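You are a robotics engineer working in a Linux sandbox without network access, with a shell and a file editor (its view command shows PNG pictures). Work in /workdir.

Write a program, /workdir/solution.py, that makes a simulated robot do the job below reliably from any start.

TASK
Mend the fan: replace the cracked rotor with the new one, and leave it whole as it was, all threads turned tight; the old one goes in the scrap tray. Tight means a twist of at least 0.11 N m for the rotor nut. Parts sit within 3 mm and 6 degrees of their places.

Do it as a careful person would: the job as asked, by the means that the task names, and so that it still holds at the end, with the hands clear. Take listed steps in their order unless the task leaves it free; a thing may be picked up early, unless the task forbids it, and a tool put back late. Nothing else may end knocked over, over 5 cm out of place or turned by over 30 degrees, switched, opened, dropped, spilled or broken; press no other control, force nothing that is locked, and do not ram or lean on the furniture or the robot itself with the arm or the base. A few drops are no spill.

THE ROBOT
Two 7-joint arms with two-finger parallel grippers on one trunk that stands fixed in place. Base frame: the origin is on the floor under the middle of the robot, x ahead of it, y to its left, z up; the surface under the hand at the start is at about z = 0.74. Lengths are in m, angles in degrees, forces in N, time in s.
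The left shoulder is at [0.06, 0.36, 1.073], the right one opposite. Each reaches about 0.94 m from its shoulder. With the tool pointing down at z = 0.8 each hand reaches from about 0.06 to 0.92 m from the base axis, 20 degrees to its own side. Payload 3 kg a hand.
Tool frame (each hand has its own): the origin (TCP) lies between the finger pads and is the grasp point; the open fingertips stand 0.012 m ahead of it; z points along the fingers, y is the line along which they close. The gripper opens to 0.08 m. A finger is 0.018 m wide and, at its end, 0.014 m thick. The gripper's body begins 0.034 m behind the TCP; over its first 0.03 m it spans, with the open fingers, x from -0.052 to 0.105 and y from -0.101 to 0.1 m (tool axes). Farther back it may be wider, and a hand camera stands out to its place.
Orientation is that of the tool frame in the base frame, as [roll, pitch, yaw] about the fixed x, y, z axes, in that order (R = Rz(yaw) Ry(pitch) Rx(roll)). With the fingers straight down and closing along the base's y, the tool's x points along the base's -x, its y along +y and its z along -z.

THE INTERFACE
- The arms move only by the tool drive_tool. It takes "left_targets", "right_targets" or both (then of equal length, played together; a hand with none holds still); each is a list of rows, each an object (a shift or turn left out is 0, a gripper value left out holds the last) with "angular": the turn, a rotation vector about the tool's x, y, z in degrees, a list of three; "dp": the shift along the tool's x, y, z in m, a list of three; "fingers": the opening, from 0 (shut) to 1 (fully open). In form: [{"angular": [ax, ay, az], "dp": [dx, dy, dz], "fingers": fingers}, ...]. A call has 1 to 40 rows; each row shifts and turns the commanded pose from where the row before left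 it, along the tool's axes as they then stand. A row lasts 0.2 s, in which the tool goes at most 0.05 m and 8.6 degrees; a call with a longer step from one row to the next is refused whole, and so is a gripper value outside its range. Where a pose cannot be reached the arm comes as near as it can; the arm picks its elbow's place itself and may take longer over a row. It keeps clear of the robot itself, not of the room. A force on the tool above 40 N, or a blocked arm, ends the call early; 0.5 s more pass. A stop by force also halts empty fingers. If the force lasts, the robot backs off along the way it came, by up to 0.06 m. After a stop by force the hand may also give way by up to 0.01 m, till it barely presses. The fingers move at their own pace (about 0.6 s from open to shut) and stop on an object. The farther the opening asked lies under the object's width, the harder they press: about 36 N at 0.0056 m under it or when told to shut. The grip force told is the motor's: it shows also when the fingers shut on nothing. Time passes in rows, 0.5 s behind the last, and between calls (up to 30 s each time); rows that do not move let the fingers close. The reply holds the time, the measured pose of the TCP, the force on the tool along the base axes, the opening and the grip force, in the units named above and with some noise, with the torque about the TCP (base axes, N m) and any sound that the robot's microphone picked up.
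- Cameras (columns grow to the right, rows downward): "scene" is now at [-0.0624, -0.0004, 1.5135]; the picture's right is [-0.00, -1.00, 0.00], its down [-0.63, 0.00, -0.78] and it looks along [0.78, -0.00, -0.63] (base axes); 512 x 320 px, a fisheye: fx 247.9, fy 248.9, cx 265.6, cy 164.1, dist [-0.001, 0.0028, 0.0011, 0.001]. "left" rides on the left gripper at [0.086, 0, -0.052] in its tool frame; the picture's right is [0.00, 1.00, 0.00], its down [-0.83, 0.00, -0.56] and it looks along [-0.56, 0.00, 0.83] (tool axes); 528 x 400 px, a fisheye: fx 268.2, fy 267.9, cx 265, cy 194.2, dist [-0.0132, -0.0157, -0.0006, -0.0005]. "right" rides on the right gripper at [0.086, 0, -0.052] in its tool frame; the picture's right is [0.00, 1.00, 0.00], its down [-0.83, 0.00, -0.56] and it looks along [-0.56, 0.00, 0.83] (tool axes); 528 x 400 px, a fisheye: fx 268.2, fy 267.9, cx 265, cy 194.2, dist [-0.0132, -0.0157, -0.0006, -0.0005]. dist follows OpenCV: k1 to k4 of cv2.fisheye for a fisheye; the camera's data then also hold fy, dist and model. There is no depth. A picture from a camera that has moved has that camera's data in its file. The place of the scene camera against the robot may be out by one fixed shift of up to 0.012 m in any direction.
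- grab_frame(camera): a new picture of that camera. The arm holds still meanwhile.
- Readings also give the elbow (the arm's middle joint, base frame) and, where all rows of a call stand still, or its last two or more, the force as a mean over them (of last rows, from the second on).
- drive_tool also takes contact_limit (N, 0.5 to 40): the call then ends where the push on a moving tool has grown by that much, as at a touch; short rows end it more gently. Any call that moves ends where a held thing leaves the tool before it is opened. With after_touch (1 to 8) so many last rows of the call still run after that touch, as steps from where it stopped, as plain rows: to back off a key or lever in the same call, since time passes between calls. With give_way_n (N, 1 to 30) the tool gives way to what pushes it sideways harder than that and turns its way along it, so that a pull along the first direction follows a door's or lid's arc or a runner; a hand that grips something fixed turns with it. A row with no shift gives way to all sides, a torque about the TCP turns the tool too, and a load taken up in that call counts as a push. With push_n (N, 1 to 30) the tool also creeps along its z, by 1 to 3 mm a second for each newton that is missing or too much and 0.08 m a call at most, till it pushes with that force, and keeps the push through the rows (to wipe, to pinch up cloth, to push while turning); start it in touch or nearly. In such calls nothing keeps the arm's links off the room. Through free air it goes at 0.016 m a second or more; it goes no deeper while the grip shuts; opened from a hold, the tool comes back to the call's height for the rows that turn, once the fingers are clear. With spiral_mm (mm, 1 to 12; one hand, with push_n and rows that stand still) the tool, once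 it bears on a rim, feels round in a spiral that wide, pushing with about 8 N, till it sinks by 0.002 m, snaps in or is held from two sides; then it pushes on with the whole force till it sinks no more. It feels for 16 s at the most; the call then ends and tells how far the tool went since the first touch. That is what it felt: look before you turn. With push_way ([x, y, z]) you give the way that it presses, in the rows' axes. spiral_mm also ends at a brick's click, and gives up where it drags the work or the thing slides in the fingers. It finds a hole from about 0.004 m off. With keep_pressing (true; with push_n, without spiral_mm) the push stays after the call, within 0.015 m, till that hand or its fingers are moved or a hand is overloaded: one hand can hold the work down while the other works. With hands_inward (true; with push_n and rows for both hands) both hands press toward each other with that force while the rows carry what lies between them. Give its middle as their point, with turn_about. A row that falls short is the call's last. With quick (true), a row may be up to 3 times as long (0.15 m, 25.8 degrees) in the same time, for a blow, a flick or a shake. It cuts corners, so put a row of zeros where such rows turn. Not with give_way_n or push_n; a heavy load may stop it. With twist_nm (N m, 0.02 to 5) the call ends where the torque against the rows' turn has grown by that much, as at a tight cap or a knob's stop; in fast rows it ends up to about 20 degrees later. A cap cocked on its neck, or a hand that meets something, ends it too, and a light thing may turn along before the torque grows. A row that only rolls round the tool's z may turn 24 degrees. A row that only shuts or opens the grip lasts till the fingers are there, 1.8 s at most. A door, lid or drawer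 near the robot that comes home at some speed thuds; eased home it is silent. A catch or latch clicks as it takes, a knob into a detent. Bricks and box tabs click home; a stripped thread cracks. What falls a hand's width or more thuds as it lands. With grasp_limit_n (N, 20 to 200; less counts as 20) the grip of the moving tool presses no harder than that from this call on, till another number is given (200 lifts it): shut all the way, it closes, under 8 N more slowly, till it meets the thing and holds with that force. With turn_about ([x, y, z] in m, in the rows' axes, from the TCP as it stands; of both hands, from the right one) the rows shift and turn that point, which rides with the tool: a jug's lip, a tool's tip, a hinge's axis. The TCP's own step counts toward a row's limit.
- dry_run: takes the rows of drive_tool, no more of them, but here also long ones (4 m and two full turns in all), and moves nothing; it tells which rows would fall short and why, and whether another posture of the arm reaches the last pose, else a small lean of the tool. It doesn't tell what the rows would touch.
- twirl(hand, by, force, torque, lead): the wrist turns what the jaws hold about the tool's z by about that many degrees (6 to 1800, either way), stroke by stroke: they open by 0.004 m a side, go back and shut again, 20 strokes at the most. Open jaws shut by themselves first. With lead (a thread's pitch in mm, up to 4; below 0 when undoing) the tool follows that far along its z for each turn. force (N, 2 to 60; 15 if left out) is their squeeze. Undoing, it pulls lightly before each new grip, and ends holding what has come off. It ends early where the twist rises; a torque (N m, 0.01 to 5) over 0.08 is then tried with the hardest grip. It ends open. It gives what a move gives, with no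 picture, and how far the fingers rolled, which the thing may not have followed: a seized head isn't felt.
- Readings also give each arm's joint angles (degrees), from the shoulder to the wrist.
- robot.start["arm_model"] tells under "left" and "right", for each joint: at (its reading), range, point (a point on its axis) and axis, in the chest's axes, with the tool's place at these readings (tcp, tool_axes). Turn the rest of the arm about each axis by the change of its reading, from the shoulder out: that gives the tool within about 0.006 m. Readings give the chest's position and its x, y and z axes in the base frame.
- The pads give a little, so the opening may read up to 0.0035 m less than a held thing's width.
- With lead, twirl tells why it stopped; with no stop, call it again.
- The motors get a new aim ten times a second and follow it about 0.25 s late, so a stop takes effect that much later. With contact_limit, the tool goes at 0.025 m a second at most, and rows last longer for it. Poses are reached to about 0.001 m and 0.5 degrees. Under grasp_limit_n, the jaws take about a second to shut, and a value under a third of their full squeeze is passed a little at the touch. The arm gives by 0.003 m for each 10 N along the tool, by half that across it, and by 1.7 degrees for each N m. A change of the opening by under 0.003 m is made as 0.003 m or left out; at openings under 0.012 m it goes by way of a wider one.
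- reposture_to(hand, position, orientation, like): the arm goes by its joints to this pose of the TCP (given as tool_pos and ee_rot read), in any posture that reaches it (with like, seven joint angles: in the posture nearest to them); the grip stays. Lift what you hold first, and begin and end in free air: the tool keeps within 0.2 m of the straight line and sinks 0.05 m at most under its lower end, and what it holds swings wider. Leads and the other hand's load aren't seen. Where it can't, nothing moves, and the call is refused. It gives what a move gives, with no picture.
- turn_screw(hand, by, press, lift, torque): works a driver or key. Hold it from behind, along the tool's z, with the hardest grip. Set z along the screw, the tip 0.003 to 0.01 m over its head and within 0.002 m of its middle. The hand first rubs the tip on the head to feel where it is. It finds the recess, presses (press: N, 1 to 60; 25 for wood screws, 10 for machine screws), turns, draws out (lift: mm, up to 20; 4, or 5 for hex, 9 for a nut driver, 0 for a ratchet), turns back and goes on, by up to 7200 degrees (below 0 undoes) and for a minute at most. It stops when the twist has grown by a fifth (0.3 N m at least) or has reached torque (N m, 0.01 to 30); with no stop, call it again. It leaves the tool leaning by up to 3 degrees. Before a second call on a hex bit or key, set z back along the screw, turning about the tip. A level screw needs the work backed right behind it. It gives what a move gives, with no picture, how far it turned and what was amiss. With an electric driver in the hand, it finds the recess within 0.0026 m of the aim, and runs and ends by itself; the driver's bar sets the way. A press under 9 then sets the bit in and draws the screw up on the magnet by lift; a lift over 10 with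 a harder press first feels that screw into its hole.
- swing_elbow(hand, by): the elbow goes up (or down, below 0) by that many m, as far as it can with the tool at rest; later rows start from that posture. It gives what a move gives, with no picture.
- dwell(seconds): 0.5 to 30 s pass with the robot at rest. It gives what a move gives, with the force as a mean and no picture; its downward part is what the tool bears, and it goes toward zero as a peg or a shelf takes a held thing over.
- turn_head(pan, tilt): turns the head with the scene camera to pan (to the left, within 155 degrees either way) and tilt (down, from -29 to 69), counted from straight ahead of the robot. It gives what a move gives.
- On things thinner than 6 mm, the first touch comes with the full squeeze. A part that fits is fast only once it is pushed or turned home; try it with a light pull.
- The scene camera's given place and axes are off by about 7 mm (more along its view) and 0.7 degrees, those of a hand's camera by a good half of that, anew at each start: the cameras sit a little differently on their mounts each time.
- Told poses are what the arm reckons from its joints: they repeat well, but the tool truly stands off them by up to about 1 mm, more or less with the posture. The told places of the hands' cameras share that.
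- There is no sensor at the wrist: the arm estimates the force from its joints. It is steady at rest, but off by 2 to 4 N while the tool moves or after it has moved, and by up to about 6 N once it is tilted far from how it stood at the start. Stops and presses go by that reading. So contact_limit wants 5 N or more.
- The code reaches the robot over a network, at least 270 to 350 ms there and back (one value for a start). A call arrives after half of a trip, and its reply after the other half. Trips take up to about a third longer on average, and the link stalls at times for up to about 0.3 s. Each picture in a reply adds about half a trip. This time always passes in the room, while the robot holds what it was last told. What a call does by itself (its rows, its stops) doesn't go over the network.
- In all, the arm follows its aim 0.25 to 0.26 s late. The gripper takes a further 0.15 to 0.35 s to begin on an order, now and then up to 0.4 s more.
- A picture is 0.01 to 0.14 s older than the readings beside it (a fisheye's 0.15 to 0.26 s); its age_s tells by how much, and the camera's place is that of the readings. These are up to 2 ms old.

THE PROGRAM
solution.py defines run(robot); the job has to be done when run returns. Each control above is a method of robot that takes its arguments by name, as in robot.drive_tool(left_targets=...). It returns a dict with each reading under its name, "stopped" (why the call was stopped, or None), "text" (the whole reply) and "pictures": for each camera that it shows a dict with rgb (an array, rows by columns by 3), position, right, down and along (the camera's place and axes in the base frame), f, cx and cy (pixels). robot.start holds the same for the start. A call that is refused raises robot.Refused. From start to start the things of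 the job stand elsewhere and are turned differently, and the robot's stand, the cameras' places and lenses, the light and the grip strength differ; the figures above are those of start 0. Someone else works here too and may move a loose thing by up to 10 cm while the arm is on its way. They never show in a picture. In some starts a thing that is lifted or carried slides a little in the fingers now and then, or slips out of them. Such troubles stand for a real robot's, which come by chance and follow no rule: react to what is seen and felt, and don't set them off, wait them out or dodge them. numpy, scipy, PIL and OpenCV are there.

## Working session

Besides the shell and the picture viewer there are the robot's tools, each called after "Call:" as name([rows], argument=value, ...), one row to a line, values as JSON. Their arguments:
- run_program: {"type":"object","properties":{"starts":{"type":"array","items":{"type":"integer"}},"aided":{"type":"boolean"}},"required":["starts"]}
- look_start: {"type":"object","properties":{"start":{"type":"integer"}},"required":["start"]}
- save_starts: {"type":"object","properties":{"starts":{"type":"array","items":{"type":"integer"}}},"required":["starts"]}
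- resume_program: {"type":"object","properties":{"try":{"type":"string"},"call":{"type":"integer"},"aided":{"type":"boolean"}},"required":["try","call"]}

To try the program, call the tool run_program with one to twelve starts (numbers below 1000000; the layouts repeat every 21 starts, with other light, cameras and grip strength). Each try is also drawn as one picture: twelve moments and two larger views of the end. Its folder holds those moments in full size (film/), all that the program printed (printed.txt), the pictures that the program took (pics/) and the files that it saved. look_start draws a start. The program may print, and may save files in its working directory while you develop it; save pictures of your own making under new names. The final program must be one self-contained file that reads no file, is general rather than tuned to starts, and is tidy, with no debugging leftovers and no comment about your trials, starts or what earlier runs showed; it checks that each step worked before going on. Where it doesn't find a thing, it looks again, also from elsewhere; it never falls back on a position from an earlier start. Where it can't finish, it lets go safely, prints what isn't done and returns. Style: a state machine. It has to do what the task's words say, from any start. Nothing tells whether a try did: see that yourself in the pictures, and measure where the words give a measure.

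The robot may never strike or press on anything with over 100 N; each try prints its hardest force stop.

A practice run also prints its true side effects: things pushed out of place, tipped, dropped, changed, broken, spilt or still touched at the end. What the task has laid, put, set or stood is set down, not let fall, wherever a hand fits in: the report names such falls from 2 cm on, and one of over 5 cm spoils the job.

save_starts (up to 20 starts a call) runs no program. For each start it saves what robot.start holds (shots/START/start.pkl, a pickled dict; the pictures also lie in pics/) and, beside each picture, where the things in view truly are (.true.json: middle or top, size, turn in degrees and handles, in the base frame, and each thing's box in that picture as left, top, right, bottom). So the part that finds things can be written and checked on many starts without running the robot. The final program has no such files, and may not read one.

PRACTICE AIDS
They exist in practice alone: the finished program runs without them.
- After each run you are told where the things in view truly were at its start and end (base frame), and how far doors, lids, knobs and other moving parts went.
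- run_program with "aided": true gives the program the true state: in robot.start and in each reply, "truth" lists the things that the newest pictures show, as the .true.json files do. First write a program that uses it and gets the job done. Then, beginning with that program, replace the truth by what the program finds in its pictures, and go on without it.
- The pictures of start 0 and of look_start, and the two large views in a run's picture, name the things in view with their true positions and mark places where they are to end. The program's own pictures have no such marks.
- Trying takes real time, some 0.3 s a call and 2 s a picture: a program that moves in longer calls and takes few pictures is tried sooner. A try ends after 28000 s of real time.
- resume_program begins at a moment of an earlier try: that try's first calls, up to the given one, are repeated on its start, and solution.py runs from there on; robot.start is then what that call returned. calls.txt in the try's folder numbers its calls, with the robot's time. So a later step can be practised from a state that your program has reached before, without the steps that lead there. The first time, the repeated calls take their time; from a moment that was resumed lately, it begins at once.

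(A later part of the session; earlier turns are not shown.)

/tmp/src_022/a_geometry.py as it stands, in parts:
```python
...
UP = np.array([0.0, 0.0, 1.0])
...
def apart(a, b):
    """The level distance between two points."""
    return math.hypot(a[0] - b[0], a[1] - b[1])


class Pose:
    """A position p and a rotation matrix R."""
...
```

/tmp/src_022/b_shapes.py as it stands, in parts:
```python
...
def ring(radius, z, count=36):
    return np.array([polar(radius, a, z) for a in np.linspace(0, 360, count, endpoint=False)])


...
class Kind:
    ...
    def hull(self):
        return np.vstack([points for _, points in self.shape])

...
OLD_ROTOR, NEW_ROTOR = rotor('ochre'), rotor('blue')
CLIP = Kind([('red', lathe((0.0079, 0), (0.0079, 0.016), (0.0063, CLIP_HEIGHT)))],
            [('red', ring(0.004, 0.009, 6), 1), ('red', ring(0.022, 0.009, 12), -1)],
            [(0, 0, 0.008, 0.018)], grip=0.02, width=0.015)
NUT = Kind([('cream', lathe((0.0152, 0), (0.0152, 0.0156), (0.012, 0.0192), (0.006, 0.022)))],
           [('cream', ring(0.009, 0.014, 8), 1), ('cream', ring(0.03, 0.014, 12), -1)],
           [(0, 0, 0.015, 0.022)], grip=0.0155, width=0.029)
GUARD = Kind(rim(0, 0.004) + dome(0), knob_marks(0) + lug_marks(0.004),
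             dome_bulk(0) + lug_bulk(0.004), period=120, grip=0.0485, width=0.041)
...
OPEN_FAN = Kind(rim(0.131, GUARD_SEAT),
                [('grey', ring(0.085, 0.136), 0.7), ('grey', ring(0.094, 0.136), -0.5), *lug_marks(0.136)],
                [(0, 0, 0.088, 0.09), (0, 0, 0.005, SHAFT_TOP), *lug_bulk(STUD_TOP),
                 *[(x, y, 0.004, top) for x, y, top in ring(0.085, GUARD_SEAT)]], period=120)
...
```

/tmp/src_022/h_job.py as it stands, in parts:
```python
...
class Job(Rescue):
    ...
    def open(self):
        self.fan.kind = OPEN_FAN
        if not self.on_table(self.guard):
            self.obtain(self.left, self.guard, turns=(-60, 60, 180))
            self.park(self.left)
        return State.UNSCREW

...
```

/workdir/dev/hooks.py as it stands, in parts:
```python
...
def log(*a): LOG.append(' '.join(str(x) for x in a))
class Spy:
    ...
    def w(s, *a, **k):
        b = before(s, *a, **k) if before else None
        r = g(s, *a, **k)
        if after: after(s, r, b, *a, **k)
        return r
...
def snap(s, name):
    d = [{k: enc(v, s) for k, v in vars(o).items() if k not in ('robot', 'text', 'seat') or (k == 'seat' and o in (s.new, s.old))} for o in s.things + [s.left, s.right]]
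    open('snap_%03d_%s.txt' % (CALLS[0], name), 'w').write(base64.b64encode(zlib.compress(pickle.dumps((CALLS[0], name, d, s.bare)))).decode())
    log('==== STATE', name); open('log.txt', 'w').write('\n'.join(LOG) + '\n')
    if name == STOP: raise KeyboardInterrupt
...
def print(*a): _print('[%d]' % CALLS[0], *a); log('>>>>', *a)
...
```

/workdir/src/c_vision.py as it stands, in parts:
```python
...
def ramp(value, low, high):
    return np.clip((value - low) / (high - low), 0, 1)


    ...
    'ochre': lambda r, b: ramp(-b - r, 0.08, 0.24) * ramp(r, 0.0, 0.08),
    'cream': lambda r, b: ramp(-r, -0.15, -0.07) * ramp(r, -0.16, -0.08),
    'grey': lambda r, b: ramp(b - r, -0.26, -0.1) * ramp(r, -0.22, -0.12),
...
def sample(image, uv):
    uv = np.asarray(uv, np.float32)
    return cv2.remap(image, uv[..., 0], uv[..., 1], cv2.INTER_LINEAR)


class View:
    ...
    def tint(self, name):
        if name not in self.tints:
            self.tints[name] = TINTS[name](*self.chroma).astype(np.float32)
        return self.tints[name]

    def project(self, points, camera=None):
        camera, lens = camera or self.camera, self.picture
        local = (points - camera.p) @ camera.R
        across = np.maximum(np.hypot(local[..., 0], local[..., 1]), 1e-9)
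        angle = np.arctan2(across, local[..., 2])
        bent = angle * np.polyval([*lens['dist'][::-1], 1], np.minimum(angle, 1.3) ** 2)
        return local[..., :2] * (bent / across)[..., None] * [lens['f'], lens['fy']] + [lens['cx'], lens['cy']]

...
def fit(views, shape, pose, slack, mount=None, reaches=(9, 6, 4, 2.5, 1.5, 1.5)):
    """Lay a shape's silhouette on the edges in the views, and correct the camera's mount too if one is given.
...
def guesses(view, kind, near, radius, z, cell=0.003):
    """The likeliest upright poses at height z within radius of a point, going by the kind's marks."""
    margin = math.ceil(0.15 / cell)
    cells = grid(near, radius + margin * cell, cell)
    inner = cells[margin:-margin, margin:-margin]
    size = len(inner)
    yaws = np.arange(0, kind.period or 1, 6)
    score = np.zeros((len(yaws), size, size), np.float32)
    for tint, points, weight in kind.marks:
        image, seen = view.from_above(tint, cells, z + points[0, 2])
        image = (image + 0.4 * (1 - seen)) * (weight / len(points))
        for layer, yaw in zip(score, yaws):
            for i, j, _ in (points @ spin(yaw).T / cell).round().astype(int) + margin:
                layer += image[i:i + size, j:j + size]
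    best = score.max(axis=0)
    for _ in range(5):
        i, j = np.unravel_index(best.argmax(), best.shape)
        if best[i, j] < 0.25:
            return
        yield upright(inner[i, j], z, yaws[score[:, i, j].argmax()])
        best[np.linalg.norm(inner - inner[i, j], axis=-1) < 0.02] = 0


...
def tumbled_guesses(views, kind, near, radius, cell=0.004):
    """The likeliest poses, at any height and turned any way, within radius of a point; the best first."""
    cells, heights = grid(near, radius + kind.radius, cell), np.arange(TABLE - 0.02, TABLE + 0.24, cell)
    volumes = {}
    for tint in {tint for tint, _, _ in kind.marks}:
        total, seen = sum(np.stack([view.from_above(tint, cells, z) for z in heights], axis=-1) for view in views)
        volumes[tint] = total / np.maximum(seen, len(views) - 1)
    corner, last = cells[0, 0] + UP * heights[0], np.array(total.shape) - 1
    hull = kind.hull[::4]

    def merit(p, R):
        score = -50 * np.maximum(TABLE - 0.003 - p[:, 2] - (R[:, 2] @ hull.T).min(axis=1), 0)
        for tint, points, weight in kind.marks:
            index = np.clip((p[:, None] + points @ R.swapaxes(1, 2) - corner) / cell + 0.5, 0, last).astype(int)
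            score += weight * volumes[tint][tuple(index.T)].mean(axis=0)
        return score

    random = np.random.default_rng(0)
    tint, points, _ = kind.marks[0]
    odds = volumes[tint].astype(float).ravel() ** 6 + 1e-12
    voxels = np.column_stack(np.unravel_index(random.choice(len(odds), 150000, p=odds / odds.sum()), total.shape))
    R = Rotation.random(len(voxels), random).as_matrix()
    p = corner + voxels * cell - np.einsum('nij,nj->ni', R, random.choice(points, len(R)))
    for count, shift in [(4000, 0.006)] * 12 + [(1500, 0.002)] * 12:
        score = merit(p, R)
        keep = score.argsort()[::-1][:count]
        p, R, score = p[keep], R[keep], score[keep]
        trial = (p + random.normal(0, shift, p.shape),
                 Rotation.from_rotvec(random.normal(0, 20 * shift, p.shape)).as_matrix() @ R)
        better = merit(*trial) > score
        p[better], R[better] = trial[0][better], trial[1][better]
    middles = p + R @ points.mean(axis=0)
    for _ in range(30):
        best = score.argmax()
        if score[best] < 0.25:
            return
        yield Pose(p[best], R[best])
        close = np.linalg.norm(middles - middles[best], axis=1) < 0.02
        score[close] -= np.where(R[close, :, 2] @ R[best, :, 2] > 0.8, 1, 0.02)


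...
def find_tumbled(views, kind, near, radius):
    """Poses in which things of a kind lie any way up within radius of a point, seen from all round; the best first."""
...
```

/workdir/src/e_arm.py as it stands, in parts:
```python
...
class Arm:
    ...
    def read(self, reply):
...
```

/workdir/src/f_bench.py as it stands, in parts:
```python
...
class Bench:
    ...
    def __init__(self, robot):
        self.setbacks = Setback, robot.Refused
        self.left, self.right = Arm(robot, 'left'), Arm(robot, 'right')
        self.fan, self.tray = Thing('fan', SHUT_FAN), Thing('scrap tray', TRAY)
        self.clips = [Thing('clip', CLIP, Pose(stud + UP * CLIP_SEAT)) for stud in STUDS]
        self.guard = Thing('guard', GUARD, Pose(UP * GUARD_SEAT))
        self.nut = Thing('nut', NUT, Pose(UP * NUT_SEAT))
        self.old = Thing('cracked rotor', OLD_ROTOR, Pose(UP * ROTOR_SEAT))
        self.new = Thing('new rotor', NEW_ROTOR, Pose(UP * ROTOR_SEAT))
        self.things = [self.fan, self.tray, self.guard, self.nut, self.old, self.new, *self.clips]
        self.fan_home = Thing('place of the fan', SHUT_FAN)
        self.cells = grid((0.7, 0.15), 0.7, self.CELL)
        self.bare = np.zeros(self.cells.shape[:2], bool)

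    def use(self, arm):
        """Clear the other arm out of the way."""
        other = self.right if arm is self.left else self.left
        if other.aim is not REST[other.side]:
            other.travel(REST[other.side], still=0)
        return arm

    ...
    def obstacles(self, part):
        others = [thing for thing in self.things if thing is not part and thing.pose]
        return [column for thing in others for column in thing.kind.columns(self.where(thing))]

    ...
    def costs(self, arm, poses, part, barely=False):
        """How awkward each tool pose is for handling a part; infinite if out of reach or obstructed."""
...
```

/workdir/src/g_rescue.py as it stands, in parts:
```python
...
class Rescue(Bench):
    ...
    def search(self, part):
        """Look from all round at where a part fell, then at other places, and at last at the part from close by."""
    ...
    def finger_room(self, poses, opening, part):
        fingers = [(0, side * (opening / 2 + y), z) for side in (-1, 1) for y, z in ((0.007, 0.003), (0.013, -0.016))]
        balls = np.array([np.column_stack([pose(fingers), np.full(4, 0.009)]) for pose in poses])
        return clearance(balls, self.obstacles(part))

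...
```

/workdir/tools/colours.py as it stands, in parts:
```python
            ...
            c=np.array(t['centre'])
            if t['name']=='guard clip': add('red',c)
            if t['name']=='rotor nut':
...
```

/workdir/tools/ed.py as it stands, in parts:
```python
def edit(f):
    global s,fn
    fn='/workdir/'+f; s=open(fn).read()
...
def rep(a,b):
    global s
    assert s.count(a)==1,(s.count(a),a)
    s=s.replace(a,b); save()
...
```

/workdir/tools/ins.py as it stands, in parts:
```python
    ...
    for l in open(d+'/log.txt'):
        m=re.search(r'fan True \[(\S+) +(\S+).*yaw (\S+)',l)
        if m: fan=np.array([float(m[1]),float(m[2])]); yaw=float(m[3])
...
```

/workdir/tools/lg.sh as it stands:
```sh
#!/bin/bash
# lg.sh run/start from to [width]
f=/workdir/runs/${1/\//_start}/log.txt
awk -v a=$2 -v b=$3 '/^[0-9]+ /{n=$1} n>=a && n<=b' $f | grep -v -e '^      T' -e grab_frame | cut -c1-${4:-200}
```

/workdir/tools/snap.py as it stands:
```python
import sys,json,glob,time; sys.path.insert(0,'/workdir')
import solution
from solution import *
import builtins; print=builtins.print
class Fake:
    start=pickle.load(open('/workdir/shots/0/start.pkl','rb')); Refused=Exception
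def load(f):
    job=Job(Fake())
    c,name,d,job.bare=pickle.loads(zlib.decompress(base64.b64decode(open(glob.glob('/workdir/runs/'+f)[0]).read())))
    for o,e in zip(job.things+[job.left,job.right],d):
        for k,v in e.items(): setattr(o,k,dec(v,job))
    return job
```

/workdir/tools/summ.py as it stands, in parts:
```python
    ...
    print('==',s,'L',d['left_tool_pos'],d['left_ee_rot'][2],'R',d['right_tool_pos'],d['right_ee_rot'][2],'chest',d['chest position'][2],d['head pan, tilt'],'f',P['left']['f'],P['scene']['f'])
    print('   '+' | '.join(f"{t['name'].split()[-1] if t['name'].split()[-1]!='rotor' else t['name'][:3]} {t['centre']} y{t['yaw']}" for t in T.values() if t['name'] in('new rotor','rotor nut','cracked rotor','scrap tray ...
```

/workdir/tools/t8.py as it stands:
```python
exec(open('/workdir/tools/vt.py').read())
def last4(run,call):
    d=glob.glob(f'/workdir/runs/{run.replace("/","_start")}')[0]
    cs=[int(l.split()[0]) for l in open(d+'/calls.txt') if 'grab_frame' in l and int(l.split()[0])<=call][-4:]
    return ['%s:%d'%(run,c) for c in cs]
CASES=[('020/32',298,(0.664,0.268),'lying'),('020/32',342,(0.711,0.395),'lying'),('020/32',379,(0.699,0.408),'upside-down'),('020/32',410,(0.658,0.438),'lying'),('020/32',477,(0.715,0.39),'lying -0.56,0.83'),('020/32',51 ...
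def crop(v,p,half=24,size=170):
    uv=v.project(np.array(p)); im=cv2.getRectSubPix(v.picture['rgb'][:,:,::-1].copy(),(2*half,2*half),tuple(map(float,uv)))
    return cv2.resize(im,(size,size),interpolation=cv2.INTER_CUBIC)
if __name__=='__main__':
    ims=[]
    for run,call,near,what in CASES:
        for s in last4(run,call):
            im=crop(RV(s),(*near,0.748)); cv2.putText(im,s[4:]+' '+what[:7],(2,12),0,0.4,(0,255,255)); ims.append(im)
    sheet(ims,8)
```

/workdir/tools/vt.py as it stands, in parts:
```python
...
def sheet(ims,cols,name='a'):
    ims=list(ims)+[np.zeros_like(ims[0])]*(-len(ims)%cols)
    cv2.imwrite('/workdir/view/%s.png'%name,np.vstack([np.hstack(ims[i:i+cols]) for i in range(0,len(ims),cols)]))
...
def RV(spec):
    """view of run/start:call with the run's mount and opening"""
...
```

```bash
cd /workdir; cat > /tmp/c.py <<'E'
exec(open('/workdir/tools/snap.py').read())
job=load('022_start1/snap_125*')
print(job.fan.kind is OPEN_FAN, job.fan.pose.p)
job.nut.astray=True
for z in (0.88,0.885,0.889,0.9):
    P=[Pose([0.7343,0.1325,z],Rotation.from_euler('xyz',[179.5,0.2,-98.9],degrees=True).as_matrix())]
    print(z,job.finger_room(P,0.08,job.nut), job.costs(job.left,P,job.nut))
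print(len(job.obstacles(job.nut)), np.array(job.obstacles(job.nut))[:8])
E
python3 /tmp/c.py
```

```text
True [0.7588 0.1006 0.74  ]
0.88 [-0.0086] [-3.5155]
0.885 [-0.0036] [-4.2629]
0.889 [0.0004] [-4.2629]
0.9 [0.0114] [-4.2629]
56 [[0.7588 0.1006 0.088  0.83  ]
 [0.7588 0.1006 0.005  0.891 ]
 [0.66   0.0991 0.012  0.895 ]
 [0.8068 0.187  0.012  0.895 ]
 [0.8095 0.0159 0.012  0.895 ]
 [0.8438 0.102  0.004  0.877 ]
 [0.8422 0.1167 0.004  0.877 ]
 [0.8382 0.1309 0.004  0.877 ]]
```

```bash
cd /workdir && tools/lg.sh 022/1 154 397 400 | grep " L " | awk '{print $1,$4,$5,$6,$14,$15,$16,$17,$18,$19,$20,$21}' | awk '{split($3,a,/[],[]/); z=a[4]*100; d=z-int(z+0.5); printf "%s %s %s %s %s %s %s\n",$1,$3,$4,$5,$6,$7,$8}' | head -42; grep -ho "; the commanded[^|]*" runs/02[012]_start*/log.txt | cut -c1-90 | sort | uniq -c | sort -rn | head -5
```

```text
155 [0.7496,0.1235,1.0197] [-179.9,0.1,-121.8]    
157 [0.7408,0.1559,1.0693] [-180.0,0.2,153.2]    
159 [0.7722,0.1682,1.0088] [180.0,0.0,68.3]    
161 [0.787,0.1377,1.0383] [-180.0,-0.2,-16.9]    
163 [0.6034,0.0606,1.0202] [-179.7,0.1,-131.3]    
165 [0.5995,0.0943,1.0692] [-180.0,0.0,143.5]    
167 [0.633,0.1007,1.0089] [-180.0,0.0,58.5]    
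169 [0.6422,0.0682,1.0384] [-179.9,-0.2,-26.6]    
171 [0.6015,-0.0175,1.0196] [-179.9,0.1,-137.4]    
173 [0.6017,0.0163,1.0689] [179.8,0.2,137.6]    
175 [0.6358,0.0196,1.0082] [179.6,0.2,52.6]    
177 [0.6415,-0.0142,1.0384] [-179.9,-0.3,-32.4]    
179 [0.7734,0.3249,1.0166] [-179.9,0.0,-105.8]    
181 [0.7551,0.3546,1.0659] [-179.9,0.2,169.2]    
183 [0.7825,0.3742,1.0049] [179.7,0.1,84.3]    
185 [0.8049,0.3499,1.0352] [179.9,-0.2,-0.8]    
187 [0.7344,0.1379,0.8972] [-179.9,0.1,-97.2]    
189 [0.724,0.1604,0.8968] [180.0,0.0,147.9]    
191 [0.7451,0.1657,0.8971] [179.8,0.2,58.0]    
193 [0.7512,0.1486,0.8966] [179.9,-0.1,-17.1]    
195 [0.6107,0.2775,1.0161] [-179.9,0.0,-111.5]    
197 [0.596,0.3071,1.0652] [179.8,0.3,163.6]    
199 [0.6248,0.3247,1.0047] [179.9,0.2,78.7]    
201 [0.6443,0.2974,1.0348] [179.9,0.0,-6.3]    
203 [0.5009,0.4215,1.0344] [-179.9,0.1,179.6]    
213 [0.4392,0.2787,1.0144] [-179.8,0.1,-114.0]    
215 [0.4264,0.3095,1.0643] [-179.8,0.0,160.8]    
217 [0.4561,0.3257,1.0034] [-180.0,0.0,75.9]    
219 [0.4744,0.297,1.0336] [179.8,0.0,-9.4]    
221 [0.697,0.1213,0.8906] [-179.9,0.0,-150.1]    
223 [0.6954,0.1314,0.89] [-179.9,0.0,170.1]    
225 [0.7127,0.1432,0.8901] [-179.9,0.1,79.9]    
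227 [0.7247,0.1241,0.8908] [-179.9,-0.2,-19.9]    
229 [0.5005,0.4206,1.0344] [180.0,0.2,179.5]    
247 [0.6254,0.5754,1.0148] [-179.9,-0.1,-82.3]    
249 [0.5978,0.5941,1.0643] [-179.7,0.1,-167.1]    
251 [0.6149,0.6239,1.004] [180.0,0.1,107.7]    
253 [0.6455,0.6096,1.0338] [-180.0,0.1,22.6]    
255 [0.5005,0.4208,1.0335] [179.8,0.2,179.5]    
265 [0.6942,0.1081,1.0144] [179.9,0.0,-125.0]    
267 [0.6868,0.141,1.0636] [-180.0,0.2,150.0]    
269 [0.7194,0.1514,1.0033] [179.8,0.1,64.9]    
     66 ; the commanded pose is now the measured one
     12 ; the commanded pose is now the measured one.
```

```bash
cd /workdir && cat > tools/t13.py <<'E'
exec(open('/workdir/tools/t8.py').read().split("if __name__")[0])
ims=[]
for run,call,near in (('022/1',162,(0.746,0.156,0.856)),('022/1',194,(0.746,0.156,0.856)),('022/5',203,(0.707,0.257,0.856))):
    vs=[RV(s) for s in last4(run,call)]
    for v in vs:
        h=34 if call!=194 else 70
        ims.append(crop(v,near,half=h,size=190))
    for v in vs:
        uv=v.project(np.array(near)); t=cv2.getRectSubPix((v.tint('cream')*255).astype(np.uint8),(2*h,2*h),tuple(map(float,uv)))
        ims.append(cv2.cvtColor(cv2.resize(t,(190,190)),cv2.COLOR_GRAY2BGR))
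        print(run,call,[round(float(np.median(cv2.getRectSubPix(c,(9,9),tuple(map(float,uv))))),3) for c in v.chroma])
sheet(ims,8)
E
python3 tools/t13.py; grep -h "^      T" runs/022_start5/log.txt | grep -o "rotor nut[^;]*" | uniq | tail -3
```

```text
022/1 162 [0.107, -0.123]
022/1 162 [0.094, -0.045]
022/1 162 [0.086, -0.06]
022/1 162 [0.123, -0.15]
022/1 194 [0.088, -0.164]
022/1 194 [0.032, -0.064]
022/1 194 [0.088, -0.062]
022/1 194 [0.086, -0.171]
022/5 203 [0.032, -0.049]
022/5 203 [0.011, -0.107]
022/5 203 [0.028, -0.119]
022/5 203 [0.027, -0.027]
rotor nut [0.659,0.39,0.785] 173.0 0
rotor nut [0.661,0.389,0.751] 173.0 0
rotor nut [0.705,0.258,0.856] 31.0 90
```

View /workdir/view/a.png

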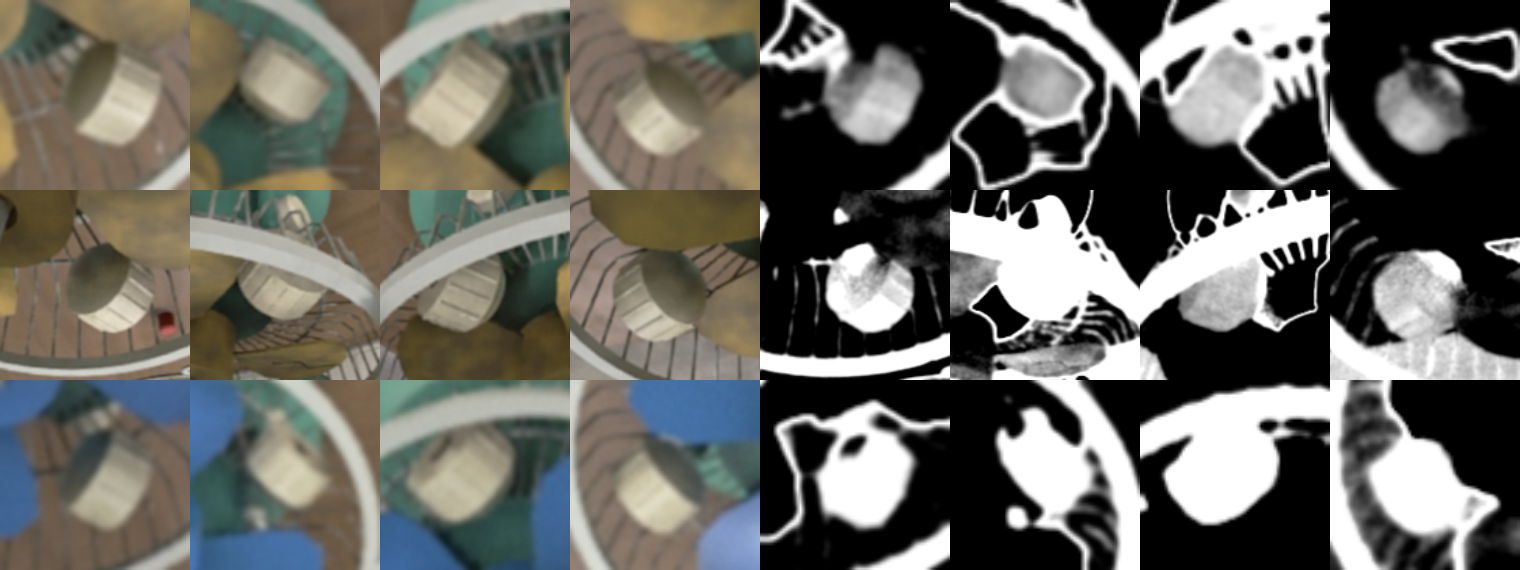

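```bash
cd /workdir && nproc && cat > tools/t14.py <<'E'
exec(open('/workdir/tools/t8.py').read().split("if __name__")[0])
import matplotlib; matplotlib.use('Agg'); import matplotlib.pyplot as plt
E
python3 tools/t14.py 2>&1 | tail -1
cat > tools/t14.py <<'E'
exec(open('/workdir/tools/t8.py').read().split("if __name__")[0])
im=np.full((700,1400,3),255,np.uint8)
def put(r,b,c,k=0): cv2.circle(im,(int(k*700+250+r*1300),int(200-b*1300)),2,c,-1)
for k in (0,1):
  for t in np.arange(-0.35,0.36,0.05):
    if -0.19<t<0.34: cv2.line(im,(int(k*700+250+t*1300),0),(int(k*700+250+t*1300),700),(220,220,220)); cv2.putText(im,'%.2f'%t,(int(k*700+235+t*1300),690),0,0.35,(0,0,0))
    cv2.line(im,(0,int(200-t*1300)),(1400,int(200-t*1300)),(220,220,220)); cv2.putText(im,'%.2f'%t,(k*700,int(200-t*1300)),0,0.35,(0,0,0))
for d in sorted(glob.glob('/workdir/runs/02[012]_start*')):
    run=d.split('/')[-1].replace('_start','/'); fan=None; n=0
    for l in open(d+'/log.txt'):
        m=re.match(r'(\d+) grab',l)
        if m: call=int(m[1])
        m=re.search(r'fan True \[(\S+) +(\S+)',l)
        if m: fan=np.array([float(m[1]),float(m[2]),0.877])
        m=re.search(r'(spot nut True|  nut \S+) \[(\S+) +(\S+) +([\d.]+)',l)
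        if m and n<10:
            n+=1
            v=RV('%s:%d'%(run,call)); p=np.array([float(x) for x in m.groups()[1:]])
            def med(P): 
                uv=v.project(P); ok=sample(v.clear,[uv])[0]>0.9
                return [np.median(sample(c,[uv])[0][ok]) if ok.any() else 9 for c in v.chroma]
            a=med(p+ring(0.009,0.014)); put(*a,(0,0,255) if p[2]>0.8 else (255,0,255))
            if p[2]>0.8: g=med(fan+ring(0.0845,-0.001)); put(*g,(255,0,0)); put(a[0]-g[0],a[1]-g[1],(0,0,255),1)
            else: w=med(p+ring(0.035,0)); put(*w,(0,140,0)); put(a[0]-w[0],a[1]-w[1],(0,140,0),1)
cv2.imwrite('/workdir/view/a.png',im)
E
python3 tools/t14.py
```

```text
2
ModuleNotFoundError: No module named 'matplotlib'
```

View /workdir/view/a.png

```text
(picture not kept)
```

```bash
cd /workdir; cat tools/ed.py; cat > tools/t15.py <<'E'
# offline test of find_tumbled on the groups of four views in aided runs:  t15.py name run:from:to ...
exec(open('/workdir/tools/t8.py').read().split("if __name__")[0])
KN={'nut':(NUT,'rotor nut',0.011),'clip':(CLIP,'uard clip',0.009),'guard':(GUARD,'fan guard',0.024),'new':(NEW_ROTOR,'new rotor',0.014),'old':(OLD_ROTOR,'ked rotor',0.014)}
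kind,tn,mid=KN[sys.argv[1]]
def groups(run,a,b):
    g=[]; T=None
    for l in open('/workdir/runs/%s/log.txt'%run.replace('/','_start')):
        m=re.match(r'(\d+) grab',l)
        if m and a<=int(m[1])<=b: g.append(int(m[1]))
        if l.startswith('      T') and g:
            t=re.findall(tn+r' (\S+) \S+ (\d+)',l)
            if t: T=[(np.array(eval(p)),int(k)) for p,k in t]
            if len(g)==4: yield g,T; g=[]
for spec in sys.argv[2:]:
    run,a,b=spec.split(':')
    for g,T in groups(run,int(a),int(b)):
        vs=[RV('%s:%d'%(run,c)) for c in g]; near=np.mean([v.tool((-0.025,0,0)) for v in vs],axis=0); close=near[2]<0.99
        t=time.time(); found=find_tumbled(vs,kind,near,0.025 if close else 0.25); t=time.time()-t
        out=[]
        for p in found[:4]:
            e=min(np.linalg.norm(p(UP*mid)-c) for c,_ in T); q=fit(vs,kind.shape,p,np.full(6,1e-6),reaches=(1.5,))[1]
            out.append('%s q%.2f t%.0f'%('OK %.1f'%(e*1000) if e<0.015 else p(UP*mid).round(2),q,p.tilt))
        print(run,g[-1],'close' if close else 'far %.2f'%min(apart(near,c) for c,_ in T),[k for _,k in T],'%.0fs'%t,' | '.join(out),flush=True)
E
python3 tools/t15.py nut 022/1:155:228 022/2:148:163 022/3:146:161 & python3 tools/t15.py nut 022/5:196:275 > /tmp/o5; wait; cat /tmp/o5
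```

```text
def edit(f):
    global s,fn
    fn='/workdir/'+f; s=open(fn).read()
def save(): open(fn,'w').write(s)
def rep(a,b):
    global s
    assert s.count(a)==1,(s.count(a),a)
    s=s.replace(a,b); save()
def between(a,b,new):
    global s
    i=s.index(a); j=s.index(b,i) if b else len(s)
    s=s[:i]+new+s[j:]; save()
022/1 162 far 0.02 [86] 3s 
022/1 170 far 0.14 [86] 2s 
022/1 178 far 0.20 [86] 2s 
022/1 186 far 0.20 [86] 2s OK 5.2 q0.68 t34 | OK 5.8 q0.59 t88 | OK 3.3 q0.49 t39
022/1 194 close [86] 2s 
022/1 202 far 0.19 [86] 2s 
022/1 211 far 0.31 [86] 2s 
022/1 220 far 0.33 [86] 2s [0.72 0.11 0.84] q0.49 t76 | [0.72 0.12 0.84] q0.60 t101
022/1 228 close [86] 2s 
022/2 155 far 0.00 [0] 2s OK 1.7 q0.92 t1 | OK 1.7 q0.94 t1 | OK 1.7 q0.94 t1 | OK 1.7 q0.93 t1
022/2 163 close [0] 2s OK 1.8 q0.86 t1 | OK 1.8 q0.87 t0 | OK 1.8 q0.86 t1 | OK 1.8 q0.84 t0
022/3 153 far 0.00 [0] 2s OK 3.4 q0.69 t20 | OK 2.4 q0.63 t55 | OK 6.0 q0.42 t51 | OK 6.3 q0.49 t52
022/5 203 far 0.01 [90] 3s 
022/5 211 far 0.09 [90] 3s 
022/5 219 far 0.12 [90] 3s 
022/5 227 far 0.20 [90] 2s 
022/5 235 far 0.26 [90] 2s [0.63 0.57 0.75] q0.50 t133
022/5 243 far 0.27 [90] 2s 
022/5 252 far 0.35 [90] 2s 
022/5 261 far 0.41 [90] 2s [1.02 0.11 0.83] q0.60 t74
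022/5 269 far 0.47 [90] 2s 
```

```bash
cd /workdir && python3 - <<'E'
exec(open('tools/ed.py').read())
edit('src/c_vision.py')
rep("""    'cream': lambda r, b: ramp(-r, -0.15, -0.07) * ramp(r, -0.16, -0.08),""",
"""    'cream': lambda r, b: ramp(-r, -0.15, -0.09) * ramp(r, -0.16, -0.08) * (0.25 + 0.75 * ramp(r - b, 0.01, 0.08)),""")
rep("""    hull = kind.hull[::4]

""","""    hull, marks = kind.hull[::4], kind.marks
    if kind.small:
        middle = hull.mean(axis=0)
        marks = [(marks[0][0], middle + (hull - middle) * scale, weight) for scale, weight in ((0.75, 1), (1.5, -1))]

""")
rep("""        for tint, points, weight in kind.marks:
            index =""","""        for tint, points, weight in marks:
            index =""")
rep("    tint, points, _ = kind.marks[0]","    tint, points, _ = marks[0]")
rep("        if score[best] < 0.25:\n            return\n        yield Pose(p[best]","        if score[best] < 0.15:\n            return\n        yield Pose(p[best]")
E
python3 tools/t15.py nut 022/1:155:228 022/2:148:163 022/3:146:163 & python3 tools/t15.py nut 022/5:196:275 > /tmp/o5; wait; cat /tmp/o5
```

```text
022/1 162 far 0.02 [86] 4s OK 1.5 q0.78 t87 | OK 1.7 q0.77 t86 | OK 5.9 q0.48 t52
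022/1 170 far 0.14 [86] 3s OK 2.1 q0.65 t88
022/1 178 far 0.20 [86] 3s OK 4.0 q0.58 t51 | OK 6.6 q0.55 t43 | OK 8.1 q0.46 t30
022/1 186 far 0.20 [86] 3s OK 6.4 q0.64 t40 | OK 2.9 q0.61 t23 | OK 3.8 q0.54 t49
022/1 194 close [86] 2s OK 1.5 q0.57 t86 | OK 1.5 q0.55 t86
022/1 202 far 0.19 [86] 3s OK 2.0 q0.60 t56 | OK 5.9 q0.58 t37 | OK 4.6 q0.54 t19 | OK 6.0 q0.50 t60
022/1 211 far 0.31 [86] 3s 
022/1 220 far 0.33 [86] 3s [0.67 0.12 0.87] q0.55 t32 | [0.64 0.52 0.82] q0.40 t40 | [0.69 0.16 0.87] q0.50 t139
022/1 228 close [86] 3s 
022/2 155 far 0.00 [0] 3s OK 4.4 q0.68 t58 | OK 4.6 q0.66 t60 | OK 4.6 q0.63 t70 | OK 2.8 q0.60 t53
022/2 163 close [0] 3s OK 1.8 q0.86 t1 | OK 1.8 q0.85 t1 | OK 1.8 q0.86 t1 | OK 4.6 q0.52 t65
022/3 153 far 0.00 [0] 3s OK 5.9 q0.47 t56 | OK 4.7 q0.51 t81 | OK 1.8 q0.56 t60 | OK 1.6 q0.63 t61
022/3 162 close [0] 2s OK 1.5 q0.74 t1 | OK 1.5 q0.72 t2 | OK 1.5 q0.73 t2 | OK 2.3 q0.53 t60
022/5 203 far 0.01 [90] 3s OK 0.7 q0.65 t90 | OK 0.7 q0.66 t90
022/5 211 far 0.09 [90] 3s 
022/5 219 far 0.12 [90] 4s OK 0.9 q0.34 t88 | OK 4.2 q0.54 t93
022/5 227 far 0.20 [90] 4s OK 4.5 q0.62 t26 | OK 2.3 q0.56 t102 | OK 5.2 q0.18 t108
022/5 235 far 0.26 [90] 3s OK 5.7 q0.62 t31
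022/5 243 far 0.27 [90] 3s OK 6.5 q0.61 t45
022/5 252 far 0.35 [90] 3s [0.69 0.68 0.78] q0.35 t75
022/5 261 far 0.41 [90] 3s 
022/5 269 far 0.47 [90] 3s 
```

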